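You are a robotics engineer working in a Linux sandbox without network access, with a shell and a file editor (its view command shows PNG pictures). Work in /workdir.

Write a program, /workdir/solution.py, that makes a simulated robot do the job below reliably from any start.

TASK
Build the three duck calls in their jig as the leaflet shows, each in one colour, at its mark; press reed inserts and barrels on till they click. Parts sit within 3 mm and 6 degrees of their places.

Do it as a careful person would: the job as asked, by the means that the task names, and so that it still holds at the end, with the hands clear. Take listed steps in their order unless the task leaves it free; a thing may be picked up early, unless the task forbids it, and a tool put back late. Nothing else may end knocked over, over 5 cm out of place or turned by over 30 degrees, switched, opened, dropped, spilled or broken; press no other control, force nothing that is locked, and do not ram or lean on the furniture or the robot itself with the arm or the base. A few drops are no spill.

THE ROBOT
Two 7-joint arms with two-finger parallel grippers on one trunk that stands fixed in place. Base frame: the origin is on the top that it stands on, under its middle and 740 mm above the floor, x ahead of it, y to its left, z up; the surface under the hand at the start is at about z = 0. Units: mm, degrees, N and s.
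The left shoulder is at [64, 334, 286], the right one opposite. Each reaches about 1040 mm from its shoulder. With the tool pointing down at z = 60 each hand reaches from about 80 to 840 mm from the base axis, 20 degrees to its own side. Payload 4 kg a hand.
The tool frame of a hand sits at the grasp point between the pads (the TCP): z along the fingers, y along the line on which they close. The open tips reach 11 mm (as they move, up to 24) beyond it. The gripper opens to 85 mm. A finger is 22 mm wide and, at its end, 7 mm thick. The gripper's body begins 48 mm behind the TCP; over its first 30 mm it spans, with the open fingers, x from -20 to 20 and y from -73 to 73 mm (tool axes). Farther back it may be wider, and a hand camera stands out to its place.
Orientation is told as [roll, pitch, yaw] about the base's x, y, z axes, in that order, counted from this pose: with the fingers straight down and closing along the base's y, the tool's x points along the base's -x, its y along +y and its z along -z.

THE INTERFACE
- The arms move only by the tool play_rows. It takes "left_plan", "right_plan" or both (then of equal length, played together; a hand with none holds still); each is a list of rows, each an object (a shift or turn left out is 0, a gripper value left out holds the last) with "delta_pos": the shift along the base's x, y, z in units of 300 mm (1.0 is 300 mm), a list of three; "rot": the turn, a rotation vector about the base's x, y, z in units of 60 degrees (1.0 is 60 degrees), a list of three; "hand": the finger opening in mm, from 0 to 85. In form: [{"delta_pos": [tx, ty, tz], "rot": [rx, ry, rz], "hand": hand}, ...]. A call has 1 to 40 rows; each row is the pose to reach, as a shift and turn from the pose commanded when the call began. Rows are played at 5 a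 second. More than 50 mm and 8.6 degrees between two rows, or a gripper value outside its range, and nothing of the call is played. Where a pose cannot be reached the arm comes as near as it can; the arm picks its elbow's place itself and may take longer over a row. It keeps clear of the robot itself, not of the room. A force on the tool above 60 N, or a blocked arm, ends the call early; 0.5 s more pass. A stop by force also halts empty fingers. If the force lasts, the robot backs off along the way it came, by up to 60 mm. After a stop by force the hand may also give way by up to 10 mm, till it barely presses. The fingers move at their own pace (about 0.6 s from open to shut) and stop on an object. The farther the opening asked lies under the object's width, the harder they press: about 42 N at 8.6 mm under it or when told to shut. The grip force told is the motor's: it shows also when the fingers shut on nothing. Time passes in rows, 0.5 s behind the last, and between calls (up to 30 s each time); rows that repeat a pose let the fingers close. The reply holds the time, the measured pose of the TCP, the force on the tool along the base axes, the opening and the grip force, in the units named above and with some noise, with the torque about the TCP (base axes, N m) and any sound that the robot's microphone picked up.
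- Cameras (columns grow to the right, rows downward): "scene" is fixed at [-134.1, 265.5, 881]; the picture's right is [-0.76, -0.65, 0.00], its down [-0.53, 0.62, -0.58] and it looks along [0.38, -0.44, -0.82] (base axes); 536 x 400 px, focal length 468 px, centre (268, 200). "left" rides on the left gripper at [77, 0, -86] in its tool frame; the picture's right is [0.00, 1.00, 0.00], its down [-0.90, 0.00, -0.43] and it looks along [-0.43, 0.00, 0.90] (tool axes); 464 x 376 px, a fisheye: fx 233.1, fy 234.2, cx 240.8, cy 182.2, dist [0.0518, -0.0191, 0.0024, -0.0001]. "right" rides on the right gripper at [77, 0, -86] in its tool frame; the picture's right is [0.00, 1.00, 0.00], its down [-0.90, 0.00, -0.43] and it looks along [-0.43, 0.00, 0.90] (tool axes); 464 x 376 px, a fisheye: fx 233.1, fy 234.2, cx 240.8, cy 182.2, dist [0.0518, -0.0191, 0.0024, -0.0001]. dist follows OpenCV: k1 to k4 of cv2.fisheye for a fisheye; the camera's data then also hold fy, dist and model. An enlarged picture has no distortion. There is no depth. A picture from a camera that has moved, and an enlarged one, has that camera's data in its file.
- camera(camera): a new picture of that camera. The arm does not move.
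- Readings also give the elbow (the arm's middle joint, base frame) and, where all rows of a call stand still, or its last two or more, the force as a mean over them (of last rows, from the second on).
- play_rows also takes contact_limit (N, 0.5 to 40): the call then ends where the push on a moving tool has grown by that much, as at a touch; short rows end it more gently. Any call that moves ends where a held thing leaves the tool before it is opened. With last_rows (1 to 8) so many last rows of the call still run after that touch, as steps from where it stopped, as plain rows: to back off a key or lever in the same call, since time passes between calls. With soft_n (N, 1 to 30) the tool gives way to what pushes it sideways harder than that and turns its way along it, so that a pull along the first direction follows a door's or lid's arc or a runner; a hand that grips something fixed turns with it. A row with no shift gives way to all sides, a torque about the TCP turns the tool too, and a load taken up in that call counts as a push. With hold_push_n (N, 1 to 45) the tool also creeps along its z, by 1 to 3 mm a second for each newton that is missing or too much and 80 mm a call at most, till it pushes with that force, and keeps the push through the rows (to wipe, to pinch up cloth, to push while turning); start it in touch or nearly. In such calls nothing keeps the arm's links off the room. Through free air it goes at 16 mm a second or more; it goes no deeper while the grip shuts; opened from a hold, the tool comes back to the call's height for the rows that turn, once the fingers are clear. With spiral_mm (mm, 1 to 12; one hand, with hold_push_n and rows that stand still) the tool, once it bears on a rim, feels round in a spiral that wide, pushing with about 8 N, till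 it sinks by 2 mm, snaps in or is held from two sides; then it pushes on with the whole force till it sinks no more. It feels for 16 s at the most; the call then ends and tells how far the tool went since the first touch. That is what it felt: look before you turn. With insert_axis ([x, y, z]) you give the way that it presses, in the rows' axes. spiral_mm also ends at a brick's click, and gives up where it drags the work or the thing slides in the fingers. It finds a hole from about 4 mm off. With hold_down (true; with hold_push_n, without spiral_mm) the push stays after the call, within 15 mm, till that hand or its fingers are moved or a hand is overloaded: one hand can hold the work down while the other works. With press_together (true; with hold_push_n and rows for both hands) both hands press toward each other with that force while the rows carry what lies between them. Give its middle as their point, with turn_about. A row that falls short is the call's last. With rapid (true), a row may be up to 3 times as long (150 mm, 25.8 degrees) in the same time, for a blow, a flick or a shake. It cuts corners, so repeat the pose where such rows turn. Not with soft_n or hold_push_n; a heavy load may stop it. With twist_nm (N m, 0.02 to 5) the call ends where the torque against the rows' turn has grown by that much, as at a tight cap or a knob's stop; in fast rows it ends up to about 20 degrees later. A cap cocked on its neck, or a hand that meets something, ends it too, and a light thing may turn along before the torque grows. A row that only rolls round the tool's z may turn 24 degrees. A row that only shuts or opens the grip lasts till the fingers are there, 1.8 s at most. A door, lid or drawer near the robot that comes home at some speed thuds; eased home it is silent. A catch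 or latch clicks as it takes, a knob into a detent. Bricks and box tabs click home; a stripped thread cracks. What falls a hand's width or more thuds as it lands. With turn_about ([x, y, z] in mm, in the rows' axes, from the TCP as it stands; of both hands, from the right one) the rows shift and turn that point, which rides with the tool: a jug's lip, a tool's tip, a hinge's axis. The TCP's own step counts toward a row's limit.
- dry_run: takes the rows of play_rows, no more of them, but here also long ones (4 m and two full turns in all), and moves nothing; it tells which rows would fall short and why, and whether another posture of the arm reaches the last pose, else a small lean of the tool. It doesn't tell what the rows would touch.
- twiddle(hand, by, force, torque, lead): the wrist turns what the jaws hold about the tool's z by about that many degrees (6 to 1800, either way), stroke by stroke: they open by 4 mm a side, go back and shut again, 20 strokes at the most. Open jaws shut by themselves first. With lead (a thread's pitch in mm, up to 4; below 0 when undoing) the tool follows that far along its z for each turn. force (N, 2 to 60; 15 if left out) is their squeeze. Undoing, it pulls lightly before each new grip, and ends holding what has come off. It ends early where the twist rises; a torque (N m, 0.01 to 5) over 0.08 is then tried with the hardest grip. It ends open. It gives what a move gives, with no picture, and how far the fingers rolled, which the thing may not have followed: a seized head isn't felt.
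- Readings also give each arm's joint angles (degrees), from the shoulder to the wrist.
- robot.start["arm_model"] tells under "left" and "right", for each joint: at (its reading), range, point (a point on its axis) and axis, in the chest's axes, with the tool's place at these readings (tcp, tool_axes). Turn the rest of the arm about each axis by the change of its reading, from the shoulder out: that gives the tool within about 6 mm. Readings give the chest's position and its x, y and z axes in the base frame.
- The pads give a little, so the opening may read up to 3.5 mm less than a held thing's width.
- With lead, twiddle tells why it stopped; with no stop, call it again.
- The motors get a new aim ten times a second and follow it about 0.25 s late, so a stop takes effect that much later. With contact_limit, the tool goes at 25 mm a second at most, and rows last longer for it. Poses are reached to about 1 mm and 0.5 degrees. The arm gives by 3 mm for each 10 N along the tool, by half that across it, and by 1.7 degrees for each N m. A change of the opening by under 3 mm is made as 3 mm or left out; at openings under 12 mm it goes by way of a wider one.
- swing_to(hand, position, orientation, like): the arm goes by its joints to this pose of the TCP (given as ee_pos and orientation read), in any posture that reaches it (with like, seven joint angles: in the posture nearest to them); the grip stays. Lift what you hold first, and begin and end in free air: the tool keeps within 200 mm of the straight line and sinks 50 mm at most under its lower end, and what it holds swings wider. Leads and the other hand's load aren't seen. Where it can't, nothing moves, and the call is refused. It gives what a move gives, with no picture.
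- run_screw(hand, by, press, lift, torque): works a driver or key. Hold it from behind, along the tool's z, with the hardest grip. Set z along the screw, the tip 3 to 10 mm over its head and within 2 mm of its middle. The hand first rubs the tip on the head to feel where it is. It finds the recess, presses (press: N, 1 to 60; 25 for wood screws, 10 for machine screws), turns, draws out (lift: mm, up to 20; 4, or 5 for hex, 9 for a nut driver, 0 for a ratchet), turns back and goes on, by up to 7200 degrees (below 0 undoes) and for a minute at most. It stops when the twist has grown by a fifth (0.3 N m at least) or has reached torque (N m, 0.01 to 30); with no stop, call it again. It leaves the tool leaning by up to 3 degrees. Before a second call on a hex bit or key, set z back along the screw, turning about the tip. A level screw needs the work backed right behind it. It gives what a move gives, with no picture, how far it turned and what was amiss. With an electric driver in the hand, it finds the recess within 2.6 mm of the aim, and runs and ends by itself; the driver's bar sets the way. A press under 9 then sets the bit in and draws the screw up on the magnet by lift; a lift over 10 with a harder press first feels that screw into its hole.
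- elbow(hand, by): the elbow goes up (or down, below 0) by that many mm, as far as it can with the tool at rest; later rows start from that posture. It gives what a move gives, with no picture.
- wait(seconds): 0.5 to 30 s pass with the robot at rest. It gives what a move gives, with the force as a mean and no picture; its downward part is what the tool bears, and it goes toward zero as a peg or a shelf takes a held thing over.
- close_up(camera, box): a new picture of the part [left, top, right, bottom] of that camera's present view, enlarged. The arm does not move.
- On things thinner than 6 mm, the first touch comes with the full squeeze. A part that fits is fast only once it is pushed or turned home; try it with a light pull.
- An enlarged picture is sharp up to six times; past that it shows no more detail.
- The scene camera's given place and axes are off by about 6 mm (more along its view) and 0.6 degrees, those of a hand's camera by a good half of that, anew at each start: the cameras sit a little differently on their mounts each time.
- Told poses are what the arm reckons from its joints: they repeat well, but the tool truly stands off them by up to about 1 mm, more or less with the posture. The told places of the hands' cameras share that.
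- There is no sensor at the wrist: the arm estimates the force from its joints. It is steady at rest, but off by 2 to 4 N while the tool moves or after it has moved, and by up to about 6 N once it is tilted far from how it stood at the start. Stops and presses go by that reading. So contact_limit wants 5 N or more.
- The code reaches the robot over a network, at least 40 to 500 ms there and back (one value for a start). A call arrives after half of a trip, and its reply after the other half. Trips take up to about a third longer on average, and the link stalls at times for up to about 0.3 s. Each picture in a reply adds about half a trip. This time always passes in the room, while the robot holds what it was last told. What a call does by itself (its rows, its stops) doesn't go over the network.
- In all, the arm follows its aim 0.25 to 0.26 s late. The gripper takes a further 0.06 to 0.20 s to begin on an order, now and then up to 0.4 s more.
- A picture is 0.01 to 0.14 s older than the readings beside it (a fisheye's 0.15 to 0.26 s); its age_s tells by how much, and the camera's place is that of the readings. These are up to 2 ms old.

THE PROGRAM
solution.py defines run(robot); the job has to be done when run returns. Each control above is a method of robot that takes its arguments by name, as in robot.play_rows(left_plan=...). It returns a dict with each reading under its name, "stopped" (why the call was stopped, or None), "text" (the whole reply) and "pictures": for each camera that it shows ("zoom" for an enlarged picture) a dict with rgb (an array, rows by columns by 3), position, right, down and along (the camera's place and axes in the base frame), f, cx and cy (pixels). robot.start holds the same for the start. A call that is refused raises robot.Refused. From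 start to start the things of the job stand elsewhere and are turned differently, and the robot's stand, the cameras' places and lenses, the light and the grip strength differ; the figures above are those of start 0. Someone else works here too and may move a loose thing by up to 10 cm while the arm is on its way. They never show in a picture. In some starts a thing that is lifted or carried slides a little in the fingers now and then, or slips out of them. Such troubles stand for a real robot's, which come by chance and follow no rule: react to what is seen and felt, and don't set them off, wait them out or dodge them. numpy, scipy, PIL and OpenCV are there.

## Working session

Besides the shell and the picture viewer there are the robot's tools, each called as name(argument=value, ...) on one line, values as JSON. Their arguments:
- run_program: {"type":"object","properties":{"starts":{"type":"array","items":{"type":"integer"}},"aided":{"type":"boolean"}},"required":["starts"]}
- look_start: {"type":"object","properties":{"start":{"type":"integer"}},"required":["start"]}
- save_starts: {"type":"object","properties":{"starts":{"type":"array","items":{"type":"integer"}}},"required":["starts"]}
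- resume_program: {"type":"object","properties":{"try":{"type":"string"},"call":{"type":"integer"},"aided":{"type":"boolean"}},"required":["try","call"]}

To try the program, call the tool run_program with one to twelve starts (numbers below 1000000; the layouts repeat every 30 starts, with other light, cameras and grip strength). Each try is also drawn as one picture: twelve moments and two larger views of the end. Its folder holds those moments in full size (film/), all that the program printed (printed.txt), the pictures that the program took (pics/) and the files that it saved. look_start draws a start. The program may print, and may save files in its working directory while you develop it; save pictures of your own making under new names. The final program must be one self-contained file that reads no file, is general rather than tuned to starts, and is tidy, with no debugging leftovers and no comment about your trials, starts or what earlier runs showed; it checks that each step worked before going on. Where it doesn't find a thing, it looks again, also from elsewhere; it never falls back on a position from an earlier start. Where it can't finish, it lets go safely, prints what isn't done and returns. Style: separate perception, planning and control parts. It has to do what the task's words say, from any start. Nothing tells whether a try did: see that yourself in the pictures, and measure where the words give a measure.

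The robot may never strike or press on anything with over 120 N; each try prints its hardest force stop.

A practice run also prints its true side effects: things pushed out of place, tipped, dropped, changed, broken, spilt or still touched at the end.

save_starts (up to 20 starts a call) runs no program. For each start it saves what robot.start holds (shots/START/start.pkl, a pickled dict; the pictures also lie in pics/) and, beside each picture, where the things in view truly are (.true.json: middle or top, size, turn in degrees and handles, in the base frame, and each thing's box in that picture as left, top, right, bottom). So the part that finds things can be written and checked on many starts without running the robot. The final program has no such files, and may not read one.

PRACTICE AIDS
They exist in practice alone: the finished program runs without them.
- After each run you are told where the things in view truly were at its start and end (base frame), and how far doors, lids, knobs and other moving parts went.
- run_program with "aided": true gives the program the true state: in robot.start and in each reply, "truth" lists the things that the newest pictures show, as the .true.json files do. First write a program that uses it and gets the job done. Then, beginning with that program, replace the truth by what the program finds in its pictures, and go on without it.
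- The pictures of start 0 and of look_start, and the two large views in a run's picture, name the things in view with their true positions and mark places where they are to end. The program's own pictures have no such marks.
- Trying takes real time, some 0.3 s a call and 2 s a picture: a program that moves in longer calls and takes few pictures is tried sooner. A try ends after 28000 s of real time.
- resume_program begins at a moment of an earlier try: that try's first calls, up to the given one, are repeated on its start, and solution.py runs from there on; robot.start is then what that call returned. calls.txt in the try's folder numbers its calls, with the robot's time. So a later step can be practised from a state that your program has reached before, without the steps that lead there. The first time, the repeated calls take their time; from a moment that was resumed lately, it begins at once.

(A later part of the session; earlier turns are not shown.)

```bash
cd /workdir; cat src/d_perception.py | sed -n 341,660p
```

```text
def edge_support(views, thing, spread, others):
    """The share of a thing's edges that is found in the three views that show it best."""
    return sum(sorted(fit([view], thing, spread, others)[1] for view in views)[-3:]) / min(3, len(views))


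def fit_held(view, part, tool, opening):
    """The pose of a part between the fingers, and the share of its edges found.

    It is taken to sit as expected unless a pose to which it may have slid fits clearly better.
    """
    view = view.unmasked()
    tip, half = fingertip(opening), opening / 2
    hand = [Thing("hand", Box(*corners), tool) for corners in (
        ((-10, half + 2.5, tip - 60), (10, half + 20, tip - 1)), ((-10, -half - 20, tip - 60), (10, -half - 2.5, tip - 1)),
        ((-19, -40, -80), (19, 40, -47)))]
    pads = shift(origin(tool) + (tip - 8) * axis_of(tool)) @ turn(Z, heading(tool[:3, 1]) - 90)
    steady = fit([view], part, (0.9, 0.5, 0.4, 0, 0.3, 0), hand, pads)[:2]
    slides = pads @ shift(lattice((-3.5, 0, 3.5), (0,), (-6, -3, 0, 2)))[:, None] @ turn(Y, (-6.0, 0, 6)) @ inverse(pads) @ steady[0]
    trials = [fit([view], part.at(pose), (1.5, 0.3, 1.5, 0, 2.5, 0), hand, pads)[:2] for pose in slides.reshape(-1, 4, 4)]
    slid = max(trials, key=lambda trial: trial[1])
    note("held", steady[1], local(part.pose, origin(steady[0])), "slid", slid[1], origin(slid[0]) - origin(steady[0]), rotvec_between(steady[0], slid[0]))
    return slid if slid[1] > max(steady[1] + 0.15, 0.45) else steady


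def calibrate(camera, jig, views, fingers, finger_view):
    """Set a camera's correction so that its views of the jig and of its own fingers agree.

    Returns the jig's pose and the misfit in pixels.
    """
    fits = [fit([view], jig, (6, 6, 4, 0.5, 0.5, 1.2)) for view in views]
    matches = [found[0] for _, share, found in fits if share > 0.5]
    if len(matches) < 2:
        return jig.pose, np.inf
    _, share, found = fit([finger_view.unmasked()], fingers, (0, 2.5, 3, 0, 0, 0), frame=fingers.pose)
    finger_matches = found if share > 0.3 else []
    note("fingers", share, local(fingers.pose, origin(_)), [round(float(f[1]), 2) for f in fits])
    spread = np.array([20, 20, 0.2, 0.15, 0.15, 3, 3, 3, 3, 0.4, 0.4, 0.4])

    def unpacked(x):
        return jig.pose @ shift(x[:3]) @ twist(x[3:6]), shift(x[6:9]) @ twist(x[9:])

    def errors(x):
        pose, correction = unpacked(x)
        return np.concatenate([*(match.errors(pose, match.view.told @ correction) for match in matches),
                               *(match.errors(fingers.pose, match.view.told @ correction) / 3 for match in finger_matches),
                               np.repeat(x / spread * 0.3, 25)])

    solution = least_squares(errors, np.zeros(12), loss="soft_l1", f_scale=0.7)
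    pose, camera.correction = unpacked(solution.x)
    note("calibrated", solution.x, origin(pose), heading(pose[:3, 0]))
    return pose, float(np.median(np.abs(solution.fun[:-300])))


def likeness(views, part, others):
    """How well the colours that the views show on a part are those that it has there, from 0 to 1."""
    matches = [np.zeros(0)]
    for view, (patch, points) in itertools.product(views, part.shape.patches.items()):
        pixels = view.project(placed(part.pose, points[in_sight(view, part, points, others)]))
        matches.append(view.read(view.tint(part.colour if patch == "own" else patch), pixels)[view.read(view.filled, pixels) > 0])
    matches = np.concatenate(matches)
    return matches.sum() / 255 / (len(matches) + 2)


def table_spots(spacing):
    return lattice(np.arange(-220, 780, spacing), np.arange(-720, 720, spacing), (0,))


def stances(kind, lying):
    """The poses in which a part can rest on the table, with its middle over the origin."""
    if not lying:
        return np.eye(4)[None]
    height, tilt = kind.lying
    return shift(height * Z) @ turn(Z, np.arange(0, 360, 20.0)) @ turn(Y, tilt) @ shift(-kind.shape.middle)


def variants(part):
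    """The poses of a part that fill about the same room: end for end, and turned about its axis."""
    pivot = shift(part.middle)
    ends = pivot @ turn(Z, (0.0,) if part.upright or part.kind is BAND else (0.0, 180.0)) @ inverse(pivot) @ part.pose
    return (ends[:, None] @ turn(Z, np.arange(0, 360, 45.0) if part.kind.keyed else np.zeros(1))).reshape(-1, 4, 4)


def fit_part(views, part, others, slide, swivel, lift=0.0, tip=0.0):
    """Fit a part that may be off by these shifts and turns. Returns a score, from 0 to 2, and its pose."""
    roll = 3 * swivel * part.kind.keyed
    turns = (tip, tip, roll) if part.upright else (roll, tip, swivel)
    frame = shift(part.middle) @ turn(Z, heading(axis_of(part.pose)))
    pose, share, _ = fit(views, part, (slide, slide, lift, *turns), others, frame)
    return 1.5 * share + 0.5 * likeness(views, part.at(pose), others), pose


def best_of(found):
    return max(found, key=lambda item: item[0], default=(0.0, None))


def best_order(scores):
    """The colours for three places, from a score for each place (rows) and colour (columns)."""
    order = max(itertools.permutations(range(3)), key=lambda order: scores[range(3), order].sum())
    return [COLOURS[i] for i in order]


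class Scene:
    """What is known of the table."""

    def __init__(self):
        self.leaflet = self.jig = self.block = None
        self.parts = [Thing(f"{colour} {kind.name}", kind.shape, None, kind, colour)
                      for kind in KINDS for colour in (("brass",) * 3 if kind is BAND else COLOURS)]
        self.calls = {colour: [] for colour in COLOURS}
        self.sockets = {}

    @property
    def things(self):
        return [thing for thing in (self.leaflet, self.jig, self.block, *self.parts) if thing and thing.pose is not None]

    @property
    def loose(self):
        return [part for part in self.parts if not any(part in call for call in self.calls.values())]

    def around(self, thing):
        return [other for other in self.things if other is not thing]

    def home(self, kind, colour):
        return self.jig.pose @ shift((0, self.sockets[colour], kind.home))

    def find_leaflet(self, views):
        def white(poses, points, doubt):
            return showing(views, "white", placed(poses[:, None], points), doubt)

        def rating(poses):
            border = white(poses, LEAFLET.inside, 0.5) - white(poses, LEAFLET.outside, 0)
            return white(poses, LEAFLET.page[None], 1)[:, 0] * (border.mean(1) + border.min(1)) / 2

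        spots = lattice(np.arange(250, 850, 12), np.arange(-500, 500, 16), (0,))
        seeds = (shift(spots)[:, None] @ turn(Z, np.arange(-32, 33, 4.0)) @ LEAFLET.STANCE).reshape(-1, 4, 4)
        for score, pose in search(rating, LEAFLET, seeds, (8, 2), keep=12)[:1]:
            note("leaflet", score, origin(pose))
            if score > 0.27:
                self.leaflet = Thing("leaflet", LEAFLET, pose, berth=8)
                self.leaflet.pose = fit(views, self.leaflet, (5, 4, 0, 0, 0, 1.2), frame=shift(origin(pose)))[0]

    def find_jig(self, views):
        def rating(poses):
            marks = showing(clear, "any", placed(poses[:, None], MARKS))
            return rate(clear, JIG, "dark", poses) * (0.3 + 0.7 * marks.min(1))

        clear = [view.without(self.things) for view in views]
        seeds = seed_poses(clear, JIG, "dark", turn(Z, np.arange(0, 360, 12.0)), table_spots(12))
        candidates = [Thing("jig", JIG, pose) for _, pose in search(rating, JIG, seeds, (6, 4), keep=12)[:3]]
        shares = [edge_support(views, jig, (4, 4, 0, 0, 0, 1), self.things) for jig in candidates]
        note("jig", np.array(shares), [origin(jig.pose) for jig in candidates])
        if max(shares, default=0) > 0.6:
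            self.jig = candidates[np.argmax(shares)]
            marks = placed(self.jig.pose, MARKS)
            self.sockets = dict(zip(best_order(np.transpose([showing(views, c, marks) for c in COLOURS])), SOCKETS))

    def colour_under(self, pose):
        """The colour of the socket that a pose is over, or None."""
        return next((colour for colour in COLOURS if np.hypot(*origin(pose - self.home(BELL, colour))[:2]) < 8), None)

    def open_calls(self, part):
        """The colours of the calls whose next part this can be."""
        return [colour for colour, call in self.calls.items() if part.colour in (colour, "brass") and len(call) == KINDS.index(part.kind)]

    def place_of(self, part):
        """The colour of the call that a loose part stands on as its next part, however far from home; or None."""
        colour = self.colour_under(part.pose)
        return colour if part.upright and colour in self.open_calls(part) else None

    def is_home(self, part):
        colour = self.place_of(part)
        if colour is None or part.kind.clicks and not part.pressed:
            return False
        home = self.home(part.kind, colour)
        off, turned = origin(part.pose - home), np.abs(rotvec_between(home, part.pose)[2]) * part.kind.keyed
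        note("home?", off, angle_between(axis_of(part.pose), Z), turned)
        return np.hypot(*off[:2]) < 4 and abs(off[2]) < 2.2 and angle_between(axis_of(part.pose), Z) < 4.5 and turned < 4

    def adopt(self, part):
        """Count a part that is home as part of its call."""
        if self.is_home(part):
            colour = self.place_of(part)
            part.pose = self.home(part.kind, colour)
            self.calls[colour].append(part)

    def cleared(self, views, part=None):
        """The views without all that is known, but for one part, and could be taken for a part."""
        marks = [Thing("mark", MARK, self.jig.pose @ shift(y * Y)) for y in SOCKETS]
        known = [thing for thing in self.around(part) if thing.kind or thing is self.leaflet]
        return [view.without(known + marks) for view in views]

    def find_block(self, views):
        seeds = seed_poses(views, BLOCK, "pale", turn(Z, np.arange(0, 180, 12.0)), table_spots(8))
        score, pose = best_of(search(lambda poses: rate(views, BLOCK, "pale", poses), BLOCK, seeds, (4, 4)))
        note("block", score)
        self.block = Thing("reed block", BLOCK, pose) if score > 0.4 else None

    def read_block(self, views):
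        """From close views of the block: which insert stands in each slot, and how it faces."""
        block, wanted = self.block, {part.colour: part for part in self.loose if part.kind is INSERT}
        block.pose = fit(views, block, (3, 3, 0, 0, 0, 2), self.around(block))[0]
        slots = block.pose @ shift(np.outer(SLOTS, Y) + SLOT_FLOOR * Z)
        scores = np.transpose([showing(views, colour, placed(slots, COLLAR)) for colour in COLOURS])
        note("slots", scores.ravel())
        for slot, colour in zip(slots, best_order(scores)):
            if colour in wanted:
                part = wanted[colour]
                others, facings = self.around(part), variants(part.at(slot))
                score, pose = best_of(fit_part(views, part.at(facing), others, 0.8, 5) for facing in facings)
                square = min(facings[::4], key=lambda facing: abs(rotvec_between(facing, pose)[2]))
                note("slot", colour, score, origin(pose - slot), rotvec_between(square, pose)[2], heading(pose[:3, 0]))
                if score > SURE:
                    part.pose = moved_to(square, origin(pose)) if abs(rotvec_between(square, pose)[2]) < 4 else pose

    def find_parts(self, views):
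        """Find anew the block, and the loose parts that stand or lie on the table as they do at first.

        The others are left without a pose.
        """
        for part in self.loose:
            part.pose = None
        self.block = None
        clear, known, candidates = self.cleared(views), self.things, []
        self.find_block(clear)
        for part in {part.name: part for part in self.loose if part.kind is not INSERT}.values():
            lying = part.kind is BARREL
            seeds = seed_poses(clear, part.shape, part.colour, stances(part.kind, lying)[:9], table_spots(8 if lying else 5))
            seeds = seeds[self.jig.distance(placed(seeds, part.shape.middle[None])[:, 0] * (1, 1, 0)) > 8]
            found = search(lambda poses: rate(clear, part.shape, part.colour, poses), part.shape, seeds, (3, 7 * lying), keep=8)
            for score, rough in found[:4 if part.kind is BAND else 2]:
                spread = (2.5, 2.5, 0, 0, 0, 3 * lying)
                support, pose = best_of((edge_support(views, part.at(pose), spread, known), pose) for pose in variants(part.at(rough)))
                note(part.name, score, support, origin(pose))
                if score + support > 1.12:
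                    candidates.append((score + support, part.at(fit(views, part.at(pose), spread, known)[0])))
        for _, found in sorted(candidates, key=lambda candidate: -candidate[0]):
            part = next((part for part in self.loose if part.name == found.name and part.pose is None), None)
            if part and all(thing.distance(found.middle[None])[0] > 2 for thing in self.things):
                part.pose = found.pose

    def resting_poses(self, clear, part, spots, keep):
        """The best poses, by tint, of a part that stands or lies over the spots, on the table or on something."""
        low = np.concatenate([stances(part.kind, False), stances(part.kind, True)])
        tops = [thing.distance(spots + 10 * Z) < 20 for thing in (self.jig, self.block) if thing]
        seeds = np.concatenate([seed_poses(clear, part.shape, part.colour, low, spots),
                                seed_poses(clear, part.shape, part.colour, shift(21 * Z) @ low, spots[np.any(tops, axis=0)])])
        upright = axis_of(seeds)[:, 2] > 0.7
        found = [item for group in (seeds[upright], seeds[~upright])
                 for item in search(lambda poses: rate(clear, part.shape, part.colour, poses), part.shape, group, (3, 7), keep)]
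        return sorted(found, key=lambda item: -item[0])

    def seated_poses(self, part):
        """The poses of a part on the calls that it may be on, from home upwards."""
        kind = part.kind
        rises = shift(np.outer(np.arange(0, min(kind.entry - kind.home, 30), 6), Z))
        return [pose for colour in self.open_calls(part) for pose in rises @ self.home(kind, colour)]

    def likely_places(self, views, part):
        """Where a part that has strayed is worth a close look, the likeliest place first."""
        found = self.resting_poses(self.cleared(views, part), part, table_spots(7), 6)
        found += [(0.6 * likeness(views, part.at(pose), self.around(part)), pose) for pose in self.seated_poses(part)]
        if not found:
            return []
        scores, poses = (np.array(column) for column in zip(*found))
        best = [i for i in best_apart(part.shape, poses, scores, 4, 40) if scores[i] > 0.15]
        note("likely", part.name, [(round(float(scores[i]), 2), part.at(poses[i]).middle.round()) for i in best])
        return [part.at(poses[i]).middle for i in best]

    def examine(self, views, part, place):
        """Find a part, however it stands or lies, in close views of a place. Returns whether it is there."""
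        others = self.around(part)
        spots = place * (1, 1, 0) + lattice(*[np.arange(-32, 33, 4)] * 2, (0,))
        found = self.resting_poses(self.cleared(views, part), part, spots, 4)
        rough = [pose for score, pose in found[:4] if score > 0.5 * found[0][0]]
        rough += [pose for pose in self.seated_poses(part) if np.hypot(*(origin(pose) - place)[:2]) < 30]
        trials = [part.at(pose) for pose in rough for pose in variants(part.at(pose))]
        trials = sorted(trials, key=lambda trial: -likeness(views, trial, others))[:24]
        fits = sorted((fit_part(views, trial, others, 3, 6, 2.5, 3) for trial in trials), key=lambda item: -item[0])[:3]
        fits += [fit_part(views, part.at(pose), others, 3, 5, 5, 10) for _, pose in fits]
        score, pose = best_of(fit_part(views, part.at(pose), others, 1, 2, 1, 2) for _, pose in fits)
        note("examine", part.name, np.array([f[0] for f in found[:4]]), np.array([f[0] for f in fits]), score, pose is not None and (part.at(pose).middle, axis_of(pose), pose[:3, 0]))
        if score < SURE:
            return False
        upside_down = part.kind is BAND and axis_of(pose)[2] < 0
        part.pose = pose @ shift(part.shape.length * Z) @ turn(X, 180) if upside_down else pose
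        return True

    def find_near(self, view, part):
        """Look for a part close to where it was, and update its pose. Returns whether it shows there."""
        others, swivel = self.around(part), 0.4 if part.upright else 2.5
        seeds = shift(lattice(*[np.arange(-15, 16, 2.5)] * 2, (0,))) @ part.pose
        found = search(lambda poses: rate([view], part.shape, part.colour, poses), part.shape, seeds, (1.5, 4 * (not part.upright)), 2)
        rough = [part.pose, *(pose for _, pose in found)]
        score, pose = best_of(fit_part([view], part.at(pose), others, 2.5, swivel) for pose in rough)
        if part.kind is BARREL and not part.upright:
            other_score, other_pose = fit_part([view], part.at(variants(part.at(pose))[1]), others, 2.5, swivel)
            note("other end", other_score)
            score, pose = best_of([(score, pose), (other_score - 0.1, other_pose)])
        note("near", part.name, score, origin(pose - part.pose), rotvec_between(part.pose, pose))
        part.pose = pose
        return score > LIKELY

    def shows(self, view, part):
        """Whether a part shows where it is thought to be."""
        score, _ = fit_part([view], part, self.around(part), 1.5, 1.5, 1.5)
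        note("done", score)
        return score > LIKELY

    def verify(self, views, part):
        """Measure a part of a call in close views; one that isn't home counts as loose again."""
        self.calls[self.colour_under(part.pose)].remove(part)
        for slack in (1, 0.4):
            score, part.pose = fit_part(views, part, self.around(part), 2 * slack, 2 * slack, 3 * slack, 2 * slack)
        note("verify", part.name, score)
        if score > LIKELY:
            self.adopt(part)
```

```bash
cd /workdir; cat src/e_planning.py src/f_hand.py
```

```text
# ======================================================================================
# Planning
# ======================================================================================

HIGH = 350.0
BACK_OFF = 65.0
TIP_PAST_AXIS = 8.0
PALM_ROOM = 55.0  # how far a part may reach from the grip towards the palm
SWIVELS = np.array([0.0, -20, 20, -40, 40])
MIN_SLACK = 7.0


@dataclass
class Transfer:
    """How one hand takes a part to its goal."""
    side: str
    posture: np.ndarray  # at the entry, high above the part
    grip: np.ndarray     # the tool's pose in the part's frame
    route: np.ndarray    # tool poses from above the part to above its goal
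    goal: np.ndarray     # the part's pose at the end
    cost: float


def grip_poses(part, spin, lean):
    """The tool's poses in a part's frame: spun about the part's axis, and leaning from it about the closing line."""
    kind, cos, sin = part.kind, np.cos(np.radians(lean)), np.abs(np.sin(np.radians(lean)))
    height = np.maximum(kind.grip_floor + TIP_PAST_AXIS * cos + PAD_HALF_WIDTH * sin,
                        kind.shape.length - (PALM_ROOM - kind.shape.radius * sin) / np.maximum(cos, 1e-3))
    grips = (shift(height[:, None] * Z) @ tool_pose(np.zeros(3), pitch=lean, yaw=spin)
             @ shift((TIP_PAST_AXIS - fingertip(kind.grip_width)) * Z))
    if part.upright:
        return grips
    # Where the table is in the way, the pads' lowest corners take the part, nearer to its foot.
    excess = np.maximum(TIP_PAST_AXIS * sin + PAD_HALF_WIDTH * cos + 1.5 - kind.lying[0], 0)
    return shift(excess[:, None] * (part.pose[2, :3] - 2 * Z)) @ grips


def backed_off(pose, distance=BACK_OFF):
    return pose @ shift(-distance * Z)


def legs(poses, counts):
    """Straight paths through stacks of poses; the first pose is left out."""
    return np.stack([blend(a, b, t) for a, b, n in zip(poses, poses[1:], counts) for t in np.arange(1, n + 1) / n], 1)


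def routes(first, last, spin, pivot, curved, steps=12):
    """Paths from first to last that turn the tool by spin, straight or in an arc about pivot."""
    a, b = origin(first) - pivot, origin(last) - pivot
    sweep = np.where(curved, wrap(heading(b) - heading(a)), 0.0)
    b = (turn(Z, -sweep)[:, :3, :3] @ b[..., None])[..., 0]
    tilt = rotvec_between(first, turn(Z, -spin) @ last)
    return np.stack([moved_to(turn(Z, t * spin) @ twist(t * tilt) @ first,
                              pivot + (turn(Z, t * sweep)[:, :3, :3] @ (a + t * (b - a))[..., None])[..., 0])
                     for t in np.linspace(0, 1, steps + 1)], 1)


class Planner:
    """Chooses hands, grips, postures and routes that keep clear of everything known."""

    def __init__(self, arms, scene):
        self.arms, self.scene = arms, scene
        self.random = np.random.default_rng(0)
        self.parked = {side: self.hover_posture(side, tool_pose((190, 620 * arm.outward, 380), yaw=-60 * arm.outward))
                       for side, arm in arms.items()}

    def hover_posture(self, side, pose):
        arm = self.arms[side]
        options = arm.solve(np.tile(pose, (len(SWIVELS), 1, 1)), SWIVELS)
        return options[np.argmin(np.abs(SWIVELS) / 40 + np.maximum(0, 25 - arm.slack(options)))]

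    def room(self, centres, radii, rods, ignore=()):
        """The least gap between spheres and the things and rods, for each set of spheres."""
        gap = np.full(centres.shape[:-1], np.inf)
        low = centres[..., 2] - radii < 330
        for thing in self.scene.things:
            if thing not in ignore:
                gap[low] = np.minimum(gap[low], thing.distance(centres[low]))
        for start, end, radius in rods:
            gap = np.minimum(gap, rod_distance(centres, start, end, radius + 8))
        return (gap - radii).min(-1)

    def other_arm(self, side):
        other = SIDES[1 - SIDES.index(side)]
        return self.arms[other].rods(self.parked[other])

    def hand_room(self, side, poses, opening, ignore=()):
        hand = hand_spheres(opening)
        centres, radii = placed(poses, hand[:, :3]), hand[:, 3]
        rods = [*MAST, *self.other_arm(side), *self.arms[side].rods(self.parked[side])[:2]]
        table = (centres[..., 2] - radii)[..., radii > 5].min(-1) - 4
        return np.minimum(self.room(centres, radii, rods, ignore), table)

    def link_room(self, side, q):
        centres, radii = self.arms[side].link_spheres(q)
        return self.room(centres, radii, [*MAST, *self.other_arm(side)])

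    def strain(self, side, q, path):
        """A cost for postures along paths: infinite where the arm can't follow."""
        arm = self.arms[side]
        slack = arm.slack(q).min(1)
        miss = np.linalg.norm(origin(arm.pose(q)) - origin(path), axis=-1).max(1)
        cost = np.maximum(0, 25 - slack) / 6 + np.maximum(0, 45 - q[..., 3].min(1)) / 10
        return np.where((slack > MIN_SLACK) & (miss < 3) & (q[..., 3].min(1) > 20), cost, np.inf)

    @staticmethod
    def crowding(room):
        return np.where(room > 0, np.maximum(0, 16 - room) / 4, np.inf)

    def viewpoints(self, side, place):
        """Two ways to see a place, from opposite sides if possible: a high posture and poses under it.

        Returns a cost and the ways.
        """
        arm, found = self.arms[side], []
        for yaw in np.arange(0, 360, 20.0):
            high = tool_pose(place * (1, 1, 0) + HIGH * Z, yaw=yaw) @ shift(35 * X)
            low = at_height(high, max(190, place[2] + 110)) @ shift(-25 * X)
            path, q = legs([high[None], low[None]], [5]), self.hover_posture(side, high)
            cost = self.strain(side, arm.track(q[None], path), path)[0] + abs(q[2]) / 60 + abs(np.sin(np.radians(yaw)))
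            clear = self.hand_room(side, path, 85).min() > 10
            if np.isfinite(cost) and min(self.hand_room(side, high, 85), self.link_room(side, q)) > 0:
                found.append((cost + 2 * (not clear), yaw, q, [high, low] if clear else [high]))
        pairs = [(a[0] + b[0] - abs(wrap(a[1] - b[1])) / 30, [a[2:], b[2:]]) for a, b in itertools.combinations(found, 2)]
        return min(pairs, key=lambda pair: pair[0], default=(np.inf, [way[2:] for way in found]))

    @staticmethod
    def grips(part, steep):
        """The grips worth trying, and how little each is liked; steep ones are a last resort."""
        level = heading(part.pose[2, :3])
        if part.upright:
            spins = (0, 180) if part.kind.keyed else level + np.arange(0, 360, 30)
            spin, lean = np.reshape(np.meshgrid(spins, (-45, 45, -60, 60) if steep else (0, -15, 15, -30, 30)), (2, -1))
            return grip_poses(part, spin, lean), np.maximum(lean / 5, -lean / 8)
        lean, flipped = np.reshape(np.meshgrid((75, 90) if steep else (35, 45, 55, 65), (0, 1)), (2, -1))
        return grip_poses(part, level + 180 * (1 - flipped), lean * (2 * flipped - 1)), np.abs(lean - 45) / 10 + 3 * flipped

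    def stacked_with(self, part, *poses):
        """A part, and the others on the axes of the poses: the fingers work closely around these."""
        return [part, *(thing for thing in self.scene.things if thing.kind and thing.upright and any(
            np.hypot(*origin(thing.pose - pose)[:2]) < 8 for pose in poses))]

    def approaches(self, side, part, grips, costs):
        """For each way to reach the part: the grip's index, the postures at entry and grasp, and a cost."""
        arm, grasps = self.arms[side], part.pose @ grips
        above = backed_off(grasps)
        path = legs([grasps, grasps, above, arm.raised(above, HIGH)], (1, 4, 6))
        costs = costs + self.crowding(self.hand_room(side, path, part.kind.opening, self.stacked_with(part, part.pose)).min(1))
        index = np.repeat(np.flatnonzero(np.isfinite(costs)), len(SWIVELS))
        if not len(index):
            return index, None, None, None
        swivel = np.resize(SWIVELS, len(index))
        q = arm.track(arm.solve(grasps[index], swivel), path[index])
        costs = costs[index] + np.abs(swivel) / 50 + self.strain(side, q, path[index]) + self.crowding(self.link_room(side, q).min(1))
        best = np.argsort(costs)[:min(40, np.isfinite(costs).sum())]
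        return index[best], q[best, -1], q[best, 0], costs[best]

    def transfer(self, part, goals, steep=False, variety=0.0):
        """The best way to bring a part to one of the goals, or None. With variety, less liked ways get their turn."""
        grips, costs = self.grips(part, steep)
        found = [self.transfer_by(side, part, goals, grips, costs + self.random.uniform(0, variety, len(costs))) for side in SIDES]
        return min(filter(None, found), key=lambda plan: plan.cost, default=None)

    def resting_places(self, part):
        """Poses in which to put a part down, as it is now, on the freest spots within easy reach."""
        spots = lattice(np.arange(240, 481, 30), np.arange(-480, 481, 30), (20,))
        room = np.min([thing.distance(spots) for thing in self.scene.around(part)], axis=0)
        merit = np.minimum(room, 130) - 0.05 * np.linalg.norm(spots - part.middle, axis=1)
        spots = spots[best_apart(part.shape, shift(spots), merit * (room > 55), 4, 90)] * (1, 1, 0)
        height, tilt = (part.shape.length / 2, 0) if part.upright else part.kind.lying
        levelled = twist(unit(np.cross(Z, axis_of(part.pose))) * (tilt - angle_between(axis_of(part.pose), Z))) @ moved_to(part.pose, 0)
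        poses = shift(spots + height * Z)[:, None] @ turn(Z, np.arange(0, 360, 30.0)) @ levelled @ shift(-part.shape.middle)
        return poses.reshape(-1, 4, 4)

    def detour(self, part, goals, variety):
        """A way to put a part down somewhere from where it can be brought to the goals, or None."""
        start, places = part.pose, self.resting_places(part)
        while len(places):
            plan = self.transfer(part, places, False, variety) or self.transfer(part, places, True, variety)
            if plan is None:
                break
            part.pose = plan.goal
            onward, part.pose = self.transfer(part, goals), start
            if onward:
                return plan
            alike = (np.linalg.norm(origin(places - plan.goal), axis=1) < 85) & (angle_between(axis_of(places), axis_of(plan.goal)) < 50)
            places = places[~alike]
        return None

    def transfer_by(self, side, part, goals, grips, costs):
        near = self.stacked_with(part, part.pose, goals[0])
        arm, kind = self.arms[side], part.kind
        index, entries, starts, costs = self.approaches(side, part, grips, costs)
        if not len(index):
            return None
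        places = goals[None] @ grips[index][:, None]
        leaving = np.stack([places, backed_off(places, BACK_OFF / 2), backed_off(places), shift(40 * Z) @ places], 2)
        costs = costs[:, None] + self.crowding(self.hand_room(side, leaving, kind.opening, near).min(2))
        tallest = max((placed(thing.pose, thing.shape.hull)[:, 2].max() for thing in self.scene.around(part) if thing.kind), default=0)
        low = max(tallest, kind.entry) + 30
        best = None
        for curved, foot, surcharge in ((False, low, 0), (True, low, 0.3), (True, 300, 2)):
            pick, goal = np.nonzero(costs + surcharge < (best.cost if best else np.inf))
            grasps, ends = part.pose @ grips[index[pick]], places[pick, goal]
            spin = wrap(heading(ends[:, :3, 1]) - heading(grasps[:, :3, 1]))
            both = np.r_[np.arange(len(spin)), np.flatnonzero(np.abs(spin) > 90)]
            spin = np.r_[spin, (spin - 360 * np.sign(spin))[both[len(spin):]]]
            cost = costs[pick, goal][both] + surcharge + np.abs(spin) / 240
            keep = np.argsort(cost)[:300]
            if not len(keep):
                continue
            spin, cost, (pick, goal, grasps, ends) = spin[keep], cost[keep], (v[both[keep]] for v in (pick, goal, grasps, ends))
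            height = foot + origin(ends)[:, 2] - origin(goals[goal])[:, 2]
            route = routes(at_height(grasps, height), at_height(ends, height), spin, arm.shoulder * (1, 1, 0), curved)
            away = backed_off(ends)
            path = np.concatenate([legs([grasps, route[:, 0]], [5]), route[:, 1:],
                                   legs([route[:, -1], ends, away, arm.raised(away, HIGH)], (4, 2, 4))], 1)
            q = arm.track(starts[pick], path)
            cost = cost + self.strain(side, q, path)
            for i in np.argsort(cost)[:min(40, np.isfinite(cost).sum())]:
                if best and cost[i] >= best.cost:
                    break
                grip = grips[index[pick[i]]]
                load = placed(route[i] @ inverse(grip), np.linspace(0, kind.shape.length, 5)[:, None] * Z)
                room = min(self.hand_room(side, path[i], kind.opening, near).min(), self.link_room(side, q[i]).min(),
                           self.room(load, np.full(5, kind.shape.radius), MAST, near).min())
                total = cost[i] + float(self.crowding(room)) / 2
                if total < (best.cost if best else np.inf):
                    best = Transfer(side, entries[pick[i]], grip, route[i], goals[goal[i]], total)
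        return best


# ======================================================================================
# Control: one hand
# ======================================================================================

GIVE = 0.3  # mm for each newton of push


class Trouble(Exception):
    """A step didn't work."""


class Link:
    """The robot, with its newest readings."""

    def __init__(self, robot):
        self.robot = robot
        self.readings = robot.start
        self.clicked = False

    def call(self, control, **arguments):
        try:
            reply = getattr(self.robot, control)(**arguments)
        except self.robot.Refused as refusal:
            raise Trouble(f"{control} was refused: {refusal}") from refusal
        if "left_ee_pos" in reply:
            self.readings = reply
        self.clicked |= "snap" in str(reply.get("heard"))
        if reply.get("heard") or reply.get("stopped"): note("  heard", self.readings["clock"], reply.get("heard"), str(reply.get("stopped"))[:110])
        return reply


class Hand:
    def __init__(self, side, link):
        self.side, self.link = side, link
        self.unloaded = np.zeros(3)

    def reading(self, name):
        return np.array(self.link.readings[f"{self.side}_{name}"], float)

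    @property
    def pose(self):
        return tool_pose(self.reading("ee_pos"), *self.reading("orientation"))

    @property
    def posture(self):
        return self.reading("joint angles")

    @property
    def opening(self):
        return float(self.reading("grip_width"))

    @property
    def force(self):
        return self.reading("wrist_force")

    @property
    def push(self):
        """The force on the tool since the last tare."""
        return self.force - self.unloaded

    def tare(self):
        self.unloaded = self.force

    def holds(self, kind):
        return abs(self.opening - kind.grip_width) < 2.5

    def play(self, poses, opening=None, **options):
        start = self.pose
        rows = [{"delta_pos": ((origin(pose) - origin(start)) / 300).tolist(), "rot": (rotvec_between(start, pose) / 60).tolist()}
                for pose in poses]
        if opening is not None:
            rows = [{**row, "hand": float(opening)} for row in rows]
        return self.link.call("play_rows", **{f"{self.side}_plan": rows}, **options)

    def rows_through(self, waypoints, step):
        poses = [self.pose]
        for goal in waypoints:
            last = poses[-1]
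            count = int(max(np.linalg.norm(origin(goal) - origin(last)) / step, np.linalg.norm(rotvec_between(last, goal)) / 7)) + 1
            poses += [blend(last, goal, (i + 1) / count) for i in range(count)]
        return poses[1:]

    def move(self, *waypoints, step=35.0, rest=1, opening=None, **options):
        """Go through the waypoints; returns the reply of the last call, which tells of a stop."""
        poses = self.rows_through(waypoints, step) + [waypoints[-1]] * rest
        for first in range(0, len(poses), 40):
            reply = self.play(poses[first:first + 40], opening, **options)
            if reply["stopped"]:
                break
        return reply

    def go(self, *waypoints, **options):
        """A move through free air that has to arrive."""
        reply = self.move(*waypoints, **options)
        miss = np.linalg.norm(origin(self.pose) - origin(waypoints[-1]))
        if reply["stopped"] or miss > 12:
            raise Trouble(f"the {self.side} hand ended {miss:.0f} mm short: {reply['stopped']}")

    def nudge(self, by):
        self.play([shift(by) @ self.pose] * 2)

    def set_fingers(self, opening):
        return self.play([self.pose] * 3, opening)

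    def swing(self, pose, posture):
        reply = self.link.call("swing_to", hand=self.side, position=origin(pose).tolist(),
                               orientation=tool_angles(pose).tolist(), like=np.asarray(posture).tolist())
        if reply["stopped"]:
            raise Trouble(f"the {self.side} arm's swing was stopped: {reply['stopped']}")

    def pause(self):
        self.link.call("wait", seconds=0.5)

    def zoom(self, box):
        return self.link.call("close_up", camera=self.side, box=[int(v) for v in box])["pictures"]["zoom"]
```

```bash
cd /workdir; cat src/g_job.py; cat dev/footer.py
```

```text
# ======================================================================================
# Control: getting about and looking
# ======================================================================================

STATIONS = ((230, 500, -90), (310, 330, 90), (230, 40, 90), (400, 190, -90))
MORE_STATIONS = ((90, 590, -30), (430, 500, -120), (200, 180, 170), (470, 60, 120))
TILES = [(x, y, x + 130, y + 130) for y in (2, 112) for x in (56, 176, 296)]


class Rig:
    """Both arms with their cameras."""

    def __init__(self, robot, scene):
        self.link = Link(robot)
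        self.hands = {side: Hand(side, self.link) for side in SIDES}
        self.arms = {side: ArmModel(side, robot.start) for side in SIDES}
        self.cameras = {side: Camera(side, robot.start) for side in SIDES}
        self.planner = Planner(self.arms, scene)

    def rise(self, hand):
        if origin(hand.pose)[2] < HIGH - 5:
            hand.go(self.arms[hand.side].raised(hand.pose, HIGH), rest=0)

    def swing(self, side, posture):
        """Go to a posture high over the table, in swings short enough to stay near their chords."""
        hand, arm = self.hands[side], self.arms[side]
        if np.linalg.norm(origin(hand.pose) - origin(arm.pose(posture))) < 4 and np.abs(hand.posture - posture).max() < 12:
            return
        self.rise(hand)
        start = hand.posture
        count = int(np.abs(posture - start)[:6].max() / 60) + 1
        for t in np.arange(1, count + 1) / count:
            q = start + t * (posture - start)
            pose = arm.pose(q)
            hand.swing(at_height(pose, max(origin(pose)[2], HIGH)), q)

    def travel(self, side, posture):
        """Bring one arm to a posture, with the other out of its way. Returns its hand."""
        for other in SIDES:
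            if other != side:
                self.swing(other, self.planner.parked[other])
        self.swing(side, posture)
        return self.hands[side]

    def park(self):
        for hand in self.hands.values():
            self.rise(hand)
        for side in sorted(SIDES, key=lambda side: -origin(self.hands[side].pose)[1] * self.arms[side].outward):
            self.swing(side, self.planner.parked[side])

    def robot_spheres(self):
        rods = [rod for side in SIDES for rod in self.arms[side].rods(self.hands[side].posture)[:4]]
        centres, radii = rod_spheres([*MAST, *rods])
        for hand in self.hands.values():
            spheres = hand_spheres(hand.opening)
            centres, radii = np.vstack([centres, placed(hand.pose, spheres[:, :3])]), np.r_[radii, spheres[:, 3]]
        return centres, radii

    def look(self, hand, points, tag=""):
        """An enlarged view of the points."""
        camera = self.cameras[hand.side]
        return View(camera, [hand.zoom(camera.box(hand.pose, points))], self.robot_spheres())

    def survey(self, stations):
        """Wide views of the table from high up, with each hand in turn."""
        views = []
        for side in SIDES:
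            outward, camera, shots = self.arms[side].outward, self.cameras[side], []
            for x, y, yaw in stations:
                hand = self.travel(side, self.planner.hover_posture(side, tool_pose((x, y * outward, HIGH), yaw=yaw * outward)))
                hand.set_fingers(85)
                shots.append(([hand.zoom(box) for box in TILES], self.robot_spheres()))
            if camera.table is None:
                camera.learn_table([picture for pictures, _ in shots for picture in pictures])
            views += [View(camera, pictures, spheres) for pictures, spheres in shots]
        return views

    def study(self, *regions, sides=SIDES, tag=""):
        """For each region (a set of points), close views from two sides and two heights."""
        place, views = np.vstack(regions).mean(0), [[] for _ in regions]
        options = {side: self.planner.viewpoints(side, place) for side in sides}
        side = min(options, key=lambda side: options[side][0])
        for posture, poses in options[side][1]:
            hand = self.travel(side, posture)
            for pose in poses:
                hand.go(pose, opening=85, rest=2)
                for seen, points in zip(views, regions):
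                    seen.append(self.look(hand, points, tag))
        return views


class Stocktaker:
    """Keeps the scene up to date."""

    def __init__(self, rig, scene):
        self.rig, self.scene = rig, scene
        self.calibrated = False

    def calibrate_cameras(self):
        """View the jig and the shut fingers with each hand, and fit the cameras to that."""
        jig, seen = self.scene.jig, []
        for side, hand in self.rig.hands.items():
            views, = self.rig.study(placed(jig.pose, JIG.corners), sides=[side], tag="jig")
            hand.set_fingers(0)
            fingers = Thing("fingers", FINGER_FACES, hand.pose)
            finger_view = self.rig.look(hand, placed(fingers.pose, FINGER_FACES.corners), "fingers")
            pose, misfit = calibrate(self.rig.cameras[side], jig, views, fingers, finger_view)
            note("misfit", misfit)
            if misfit > 1.5:
                self.scene.jig = None
                raise Trouble(f"the {side} camera's views of the jig don't agree")
            seen.append(pose)
        mean = blend(*seen, 0.5)
        jig.pose = shift(origin(mean) * (1, 1, 0)) @ turn(Z, heading(mean[:3, 0]))
        self.calibrated = True

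    def examine(self, part, place):
        """Look closely for a part at a place. If it isn't there, it is left without a pose."""
        reach = part.shape.length / 2 + 22
        views, = self.rig.study(place + lattice((-reach, reach), (-reach, reach), (0,)), place + reach * Z[None], tag="study " + part.name)[:1]
        part.pose = None
        if views and self.scene.examine(views, part, place):
            self.scene.adopt(part)

    def track_down(self, part, views):
        """Examine a part where it seems to be, and then wherever else the views suggest."""
        if part.pose is not None:
            self.examine(part, part.middle)
        if part.pose is None:
            for place in self.scene.likely_places(views, part):
                self.examine(part, place)
                if part.pose is not None:
                    break

    def take_stock(self, doubted=()):
        """Find everything anew, with a close look at the doubted parts; look from more places for what doesn't show."""
        scene, views = self.scene, []
        for stations in (STATIONS, MORE_STATIONS):
            views += self.rig.survey(stations)
            scene.find_leaflet(views)
            if scene.leaflet and not scene.jig:
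                scene.find_jig(views)
            if not scene.jig:
                continue
            scene.find_parts(views)
            if not self.calibrated:
                self.calibrate_cameras()
                scene.find_parts(views)
            if scene.block and any(part.kind is INSERT for part in scene.loose):
                scene.read_block(*self.rig.study(placed(scene.block.pose, BLOCK.corners * (1, 1, 3.7)), tag="block"))
            for part in scene.loose:
                if part.pose is None or part in doubted:
                    self.track_down(part, views)
            if all(part.pose is not None for part in scene.parts):
                return
        if not scene.jig:
            raise Trouble("the jig or the leaflet wasn't found")

    def check(self, kind):
        """Measure the calls' top parts of one kind. Returns those that aren't home after all."""
        parts = [call[-1] for call in self.scene.calls.values() if call and call[-1].kind is kind]
        regions = [placed(part.pose, kind.shape.middle + 1.4 * (kind.shape.corners - kind.shape.middle)) for part in parts]
        for part, views in zip(parts, self.rig.study(*regions, tag="check") if parts else []):
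            self.scene.verify(views, part)
        return [part for part in parts if part in self.scene.loose]


# ======================================================================================
# Control: handling one part
# ======================================================================================

HOVER = 45.0
TOUCH = 9.0
PRESS = 40.0
FEELING = ([(0, 0, 0)], [(0, 0, 0), *circle(0, 1.7, 6)[0]], circle(0, 3, 10)[0])


class Errand:
    """One hand takes one part along a plan."""

    def __init__(self, rig, scene, part, plan):
        self.rig, self.scene, self.part, self.plan = rig, scene, part, plan
        self.kind, self.hand = part.kind, rig.hands[plan.side]
        self.held = None      # the part's pose in the tool frame
        self.taken_at = None  # the tool's pose at the grasp
        self.backed = True    # the part stands on something, so the fingers may open

    @property
    def pose(self):
        return self.hand.pose @ self.held

    @property
    def rest(self):
        """How far above home the part is."""
        return origin(self.pose)[2] - self.kind.home

    def tool_for(self, pose):
        return pose @ inverse(self.held)

    def require_hold(self):
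        if not self.hand.holds(self.kind):
            raise Trouble(f"the {self.part.name} isn't between the fingers")

    def perform(self, deliver):
        """Take the part and deliver it. Whatever happens, the hand ends empty and clear of it."""
        self.rig.travel(self.plan.side, self.plan.posture)
        self.locate()
        try:
            self.grasp()
            deliver(self)
        except Trouble:
            if not self.backed and self.hand.holds(self.kind):
                self.put_back()
            raise
        finally:
            self.let_go()

    def locate(self):
        """Hover over the part and look at it till the hand stands right."""
        part = self.part
        for _ in range(3):
            before = part.pose
            self.hand.go(backed_off(part.pose @ self.plan.grip), opening=self.kind.opening, rest=2)
            points = placed(part.pose, part.shape.corners)
            view = self.rig.look(self.hand, np.vstack([points + (9, 9, 0), points - (9, 9, 0)]), "pick")
            if not self.scene.find_near(view, part) or np.linalg.norm(rotvec_between(before, part.pose)) > 20:
                break
            if np.linalg.norm(origin(part.pose) - origin(before)) < 6:
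                return
        raise Trouble(f"the {part.name} isn't where it was")

    def grasp(self):
        hand, part = self.hand, self.part
        grasp = part.pose @ self.plan.grip
        hand.tare()
        for stage in (backed_off(grasp, 45), backed_off(grasp, 8), grasp):
            if hand.move(stage, step=10, contact_limit=8)["stopped"] and np.linalg.norm(origin(hand.pose - grasp)) > 2:
                raise Trouble(f"the fingers met something on the way to the {part.name}")
        hand.set_fingers(self.kind.grip_width + 4)
        hand.set_fingers(0)
        note("grip", hand.opening, origin(hand.pose) - origin(grasp), hand.push)
        self.require_hold()
        part.pose = shift(-hand.pose[:3, 1] * local(hand.pose, part.middle)[1]) @ part.pose
        self.held, self.taken_at = inverse(hand.pose) @ part.pose, hand.pose

    def carry(self):
        hand, route = self.hand, self.plan.route
        self.backed = False
        hand.go(shift(25 * Z) @ hand.pose, step=10, rest=0)
        hand.go(at_height(hand.pose, origin(route[0])[2]), *route[1:], step=28, rest=0)
        self.require_hold()

    def set_down(self, tool):
        """Lower the tool from above to a pose at which the part should touch down."""
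        self.hand.go(at_height(tool, origin(self.hand.pose)[2]), shift(15 * Z) @ tool, step=15)
        self.hand.tare()
        self.hand.move(shift(-4 * Z) @ tool, step=3, contact_limit=6)
        self.backed = True

    def put_back(self):
        hand, route = self.hand, self.plan.route
        nearest = np.argmin(np.linalg.norm(origin(route - hand.pose), axis=1) + np.linalg.norm(rotvec_between(route, hand.pose), axis=1))
        hand.go(at_height(hand.pose, origin(route[0])[2]), *route[nearest::-1], step=28)
        self.set_down(self.taken_at)

    def let_go(self):
        hand = self.hand
        for _ in range(4):
            if np.linalg.norm(hand.push) < 5 or not hand.holds(self.kind):
                break
            hand.nudge(hand.push * (GIVE / 2, GIVE / 2, GIVE) * 0.9)
        hand.set_fingers(max(self.kind.opening, min(hand.opening + 8, 85)))
        hand.go(backed_off(hand.pose), step=15, rest=2)

    def sight(self):
        """From above the goal, see how the part sits in the hand. Returns the goal as this hand sees it."""
        hand, scene, part, goal = self.hand, self.scene, self.part, self.plan.goal
        hand.go(self.tool_for(at_height(goal, self.kind.entry + HOVER)), step=15, rest=2)
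        self.require_hold()
        part.pose = self.pose
        ring = circle(origin(goal) * (1, 1, 0) + 22 * Z, 50, 8)[0]
        view = self.rig.look(hand, np.vstack([placed(part.pose, part.shape.corners), ring]), "hover")
        part.pose, _ = fit_held(view, part, hand.pose, hand.opening)
        self.held = inverse(hand.pose) @ part.pose
        jig, jig_share, _ = fit([view], scene.jig, (1, 1, 0, 0, 0, 0.15), scene.around(scene.jig))
        seen = shift(origin(jig @ inverse(scene.jig.pose) @ goal - goal))
        note("jig", jig_share, origin(seen))
        return seen @ goal

    def lower(self, goal):
        """Lower the part into its call, as far as it goes without pressing."""
        hand, kind = self.hand, self.kind
        hand.go(self.tool_for(at_height(goal, kind.entry + 15)), step=12)
        for height in (9, 3):
            hand.nudge(origin(at_height(goal, kind.entry + height) - self.pose) * (0.6, 0.6, 1))
        hand.tare()
        way = (origin(goal - self.pose) + kind.tight * Z) * (0.5, 0.5, 1)
        hand.move(shift(way) @ hand.pose, step=3, contact_limit=7)
        note("lowered", origin(self.pose - goal), hand.push)

    def press(self, depth):
        """Push the part down till it clicks or stops, at most till it is depth above home."""
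        hand, kind, link = self.hand, self.kind, self.rig.link
        link.clicked = False
        for _ in range(50):
            limit = PRESS if kind.clicks and self.rest < kind.tight else TOUCH
            if link.clicked or hand.push[2] > limit or self.rest < depth or not hand.holds(kind):
                break
            hand.nudge(-2 * Z)
        self.part.pressed |= link.clicked or hand.push[2] > PRESS
        note("pressed", _, origin(self.pose - self.plan.goal), hand.push, link.clicked)
        self.require_hold()
        self.backed = link.clicked or self.rest < max(kind.tight - 3, 3.5, depth + 3)

    def heed_touch(self):
        """A part that touches a ledge too early has slid down in the fingers."""
        foot = origin(self.pose)[2]
        slid = min((foot - ledge for ledge in self.kind.ledges), key=lambda slid: abs(slid - 2), default=0)
        if 1.5 < slid < 10:
            self.held = inverse(self.hand.pose) @ shift(-slid * Z) @ self.pose

    def put_on(self, depth=-8.0):
        """Carry the part to its call and put it on; where it meets a rim, look again and feel around."""
        self.carry()
        for offsets in FEELING:
            goal = self.sight()
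            for offset in offsets:
                self.lower(shift(offset) @ goal)
                self.press(depth)
                if self.backed:
                    return
            self.heed_touch()
        raise Trouble(f"the {self.part.name} doesn't go on")

    def stand_on(self):
        """Put the part on only till it stands in its call."""
        self.put_on(self.kind.tight - 1)

    def press_home(self):
        """Turn a part that stands in its call to face the right way, and press it home."""
        foot = origin(self.pose)
        turned = [*(self.plan.route[1:] @ self.held), self.plan.goal]
        self.hand.go(*(self.tool_for(moved_to(pose, foot)) for pose in turned))
        self.hand.tare()
        self.press(-8.0)
        if not self.backed:
            self.put_on()

    def lay_down(self):
        self.carry()
        self.set_down(self.tool_for(self.plan.goal))


# ======================================================================================
# Control: the job
# ======================================================================================

ATTEMPTS = 7
ROUNDS = 3


class Job:
    def __init__(self, robot):
        self.scene = Scene()
        self.rig = Rig(robot, self.scene)
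        self.stocktaker = Stocktaker(self.rig, self.scene)
        self.up_to_date = False
        self.doubted = []

    def choose(self, kind, colour):
        """The loose part that is to go on a call next."""
        parts = [part for part in self.scene.loose if part.kind is kind and part.colour in (colour, "brass") and part.pose is not None]
        if not parts:
            raise Trouble(f"no {kind.name} was found for the {colour} call")
        return min(parts, key=lambda part: np.linalg.norm(part.middle - origin(self.scene.home(kind, colour))))

    def plan(self, part, colour, variety):
        """The next errand for a part: its plan, and how it ends."""
        planner, kind, home = self.rig.planner, part.kind, self.scene.home(part.kind, colour)
        goals = home[None] if kind.keyed else home @ turn(Z, np.arange(0, 360, 30.0))
        direct = planner.transfer(part, goals, False, variety)
        if kind.clicks and self.scene.place_of(part):
            plan, deliver = direct or planner.transfer(part, goals, True, variety), Errand.press_home
        elif direct is None and (detour := planner.detour(part, goals, variety)):
            plan, deliver = detour, Errand.lay_down
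        else:
            plan = direct or planner.transfer(part, goals, True, variety)
            deliver = Errand.stand_on if kind is INSERT and not part.upright else Errand.put_on
        if plan is None:
            raise Trouble(f"no way was found to bring the {part.name} to the jig")
        return plan, deliver

    def advance(self, kind, colour, variety):
        """Bring a call's next part home, or to where it can be brought home from."""
        part = self.choose(kind, colour)
        self.doubted = [other for other in self.scene.loose if other.name == part.name]
        plan, deliver = self.plan(part, colour, variety)
        note("==", part.name, plan.side, plan.cost, deliver.__name__, tool_angles(part.pose @ plan.grip), tool_angles(plan.goal @ plan.grip))
        errand = Errand(self.rig, self.scene, part, plan)
        errand.perform(deliver)
        part.pose = plan.goal
        if deliver in (Errand.lay_down, Errand.stand_on):
            self.stocktaker.examine(part, part.middle)
        elif self.scene.shows(self.rig.look(errand.hand, placed(part.pose, part.shape.corners * 1.3), "done"), part):
            self.scene.adopt(part)
        else:
            raise Trouble(f"the {part.name} doesn't show on its call")
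        if kind.clicks and deliver in (Errand.put_on, Errand.press_home) and part in self.scene.loose:
            raise Trouble(f"the {part.name} didn't click")

    def build(self, kind, colour):
        """Give a call its next part; after any trouble, take stock and try again."""
        call, troubles = self.scene.calls[colour], 0
        for _ in range(ATTEMPTS):
            try:
                if not self.up_to_date:
                    self.stocktaker.take_stock(self.doubted)
                    self.up_to_date = True
                if len(call) == KINDS.index(kind):
                    self.advance(kind, colour, 2.0 * troubles)
                if len(call) != KINDS.index(kind):
                    return
            except Trouble as trouble:
                print(f"{colour} call: {trouble}")
                note("TROUBLE", self.rig.link.readings["clock"], trouble)
                self.up_to_date, troubles = False, troubles + 1

    def stage(self, kind):
        """One step of the leaflet, for all the calls that are ready for it."""
        for _ in range(ROUNDS):
            for colour in COLOURS:
                if len(self.scene.calls[colour]) == KINDS.index(kind):
                    self.build(kind, colour)
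            self.doubted = self.stocktaker.check(kind)
            if not self.doubted:
                return
            note("TROUBLE check", [p.name for p in self.doubted])
            self.up_to_date = False

    def work(self):
        try:
            self.rig.park()
            for kind in KINDS:
                self.stage(kind)
            self.rig.park()
        except Trouble as trouble:
            print(trouble)
        for colour, call in self.scene.calls.items():
            if len(call) < len(KINDS):
                print(f"Not done: the {colour} call lacks its {', '.join(kind.name for kind in KINDS[len(call):])}.")


def run(robot):
    Job(robot).work()


import pickle, traceback, time
np.set_printoptions(precision=2, suppress=True, linewidth=200)
LOG = []; NOTES = open('notes.txt', 'w'); DROP = 0.0; DROP_KINDS = ('bell', 'band', 'insert', 'barrel')
def note(*a): print(*[round(float(v), 2) if isinstance(v, (float, np.floating)) else v for v in a], file=NOTES, flush=True)
_look, _run, _carry, _sight = Rig.look, run, Errand.carry, Errand.sight
def zoom(self, box):
    r = self.link.call("close_up", camera=self.side, box=[int(v) for v in box]); p = r["pictures"]["zoom"]
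    q = dict(p); q['rgb'] = cv2.imencode('.png', p['rgb'])[1]
    LOG.append(dict(side=self.side, pic=q, truth=r.get('truth'), r={k: v for k, v in self.link.readings.items() if k not in ('pictures', 'text', 'truth')}, tag='tile')); return p
def look(self, hand, points, tag=''):
    v = _look(self, hand, points, tag); S = self.planner.scene
    LOG[-1].update(tag=tag, table=v.camera.table, corr=v.camera.correction, things=[(t.name, t.pose.copy()) for t in S.things], calls={c: [S.parts.index(p) for p in k] for c, k in S.calls.items()},
                   parts=[(None if p.pose is None else p.pose.copy(), p.pressed) for p in S.parts], sockets=S.sockets)
    if tag in ('pick', 'hover', 'done') or LOG[-2]['tag'] != tag: note('pic', len(LOG) - 1, tag, 't', self.link.readings['clock'])
    return v
Hand.zoom, Rig.look = zoom, look
DROPPED = set()
def drop(e, poses, mode):
    e.hand.move(*poses, step=28, rest=0, opening=e.kind.grip_width + 7); e.hand.set_fingers(e.kind.grip_width + 7); e.hand.set_fingers(0)
    note('DROP', mode, origin(e.pose)); raise Trouble('dropped on purpose')
def carry(e):
    key = id(e.part); e.mode = None
    if key not in DROPPED and e.kind.name in DROP_KINDS and RANDOM.random() < DROP:
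        DROPPED.add(key); e.mode = RANDOM.choice(['lift', 'route', 'route', 'route', 'hover'])
    if e.mode in ('lift', 'route'):
        hand, route = e.hand, e.plan.route; hand.go(shift(25 * Z) @ hand.pose, step=10, rest=0)
        if e.mode == 'lift': drop(e, [shift(20 * Z) @ hand.pose], 'lift')
        k = RANDOM.integers(0, 12); hand.go(at_height(hand.pose, origin(route[0])[2]), *route[1:k + 1], step=28, rest=0); drop(e, route[k + 1:k + 3], f'route{k}')
    _carry(e)
def sight(e):
    if getattr(e, 'mode', None) == 'hover':
        e.hand.go(e.tool_for(at_height(e.plan.goal, e.kind.entry + RANDOM.uniform(10, HOVER))), step=15, rest=0); drop(e, [e.hand.pose], 'hover')
    return _sight(e)
Errand.carry, Errand.sight = carry, sight
def run(robot):
    global RANDOM
    RANDOM = np.random.default_rng(int(robot.start['pictures']['left']['rgb'].sum()))
    try: _run(robot)
    except Exception: note(traceback.format_exc()); print(traceback.format_exc()[-200:])
    pickle.dump((dict(robot.start), LOG), open('log.pkl', 'wb'))
```

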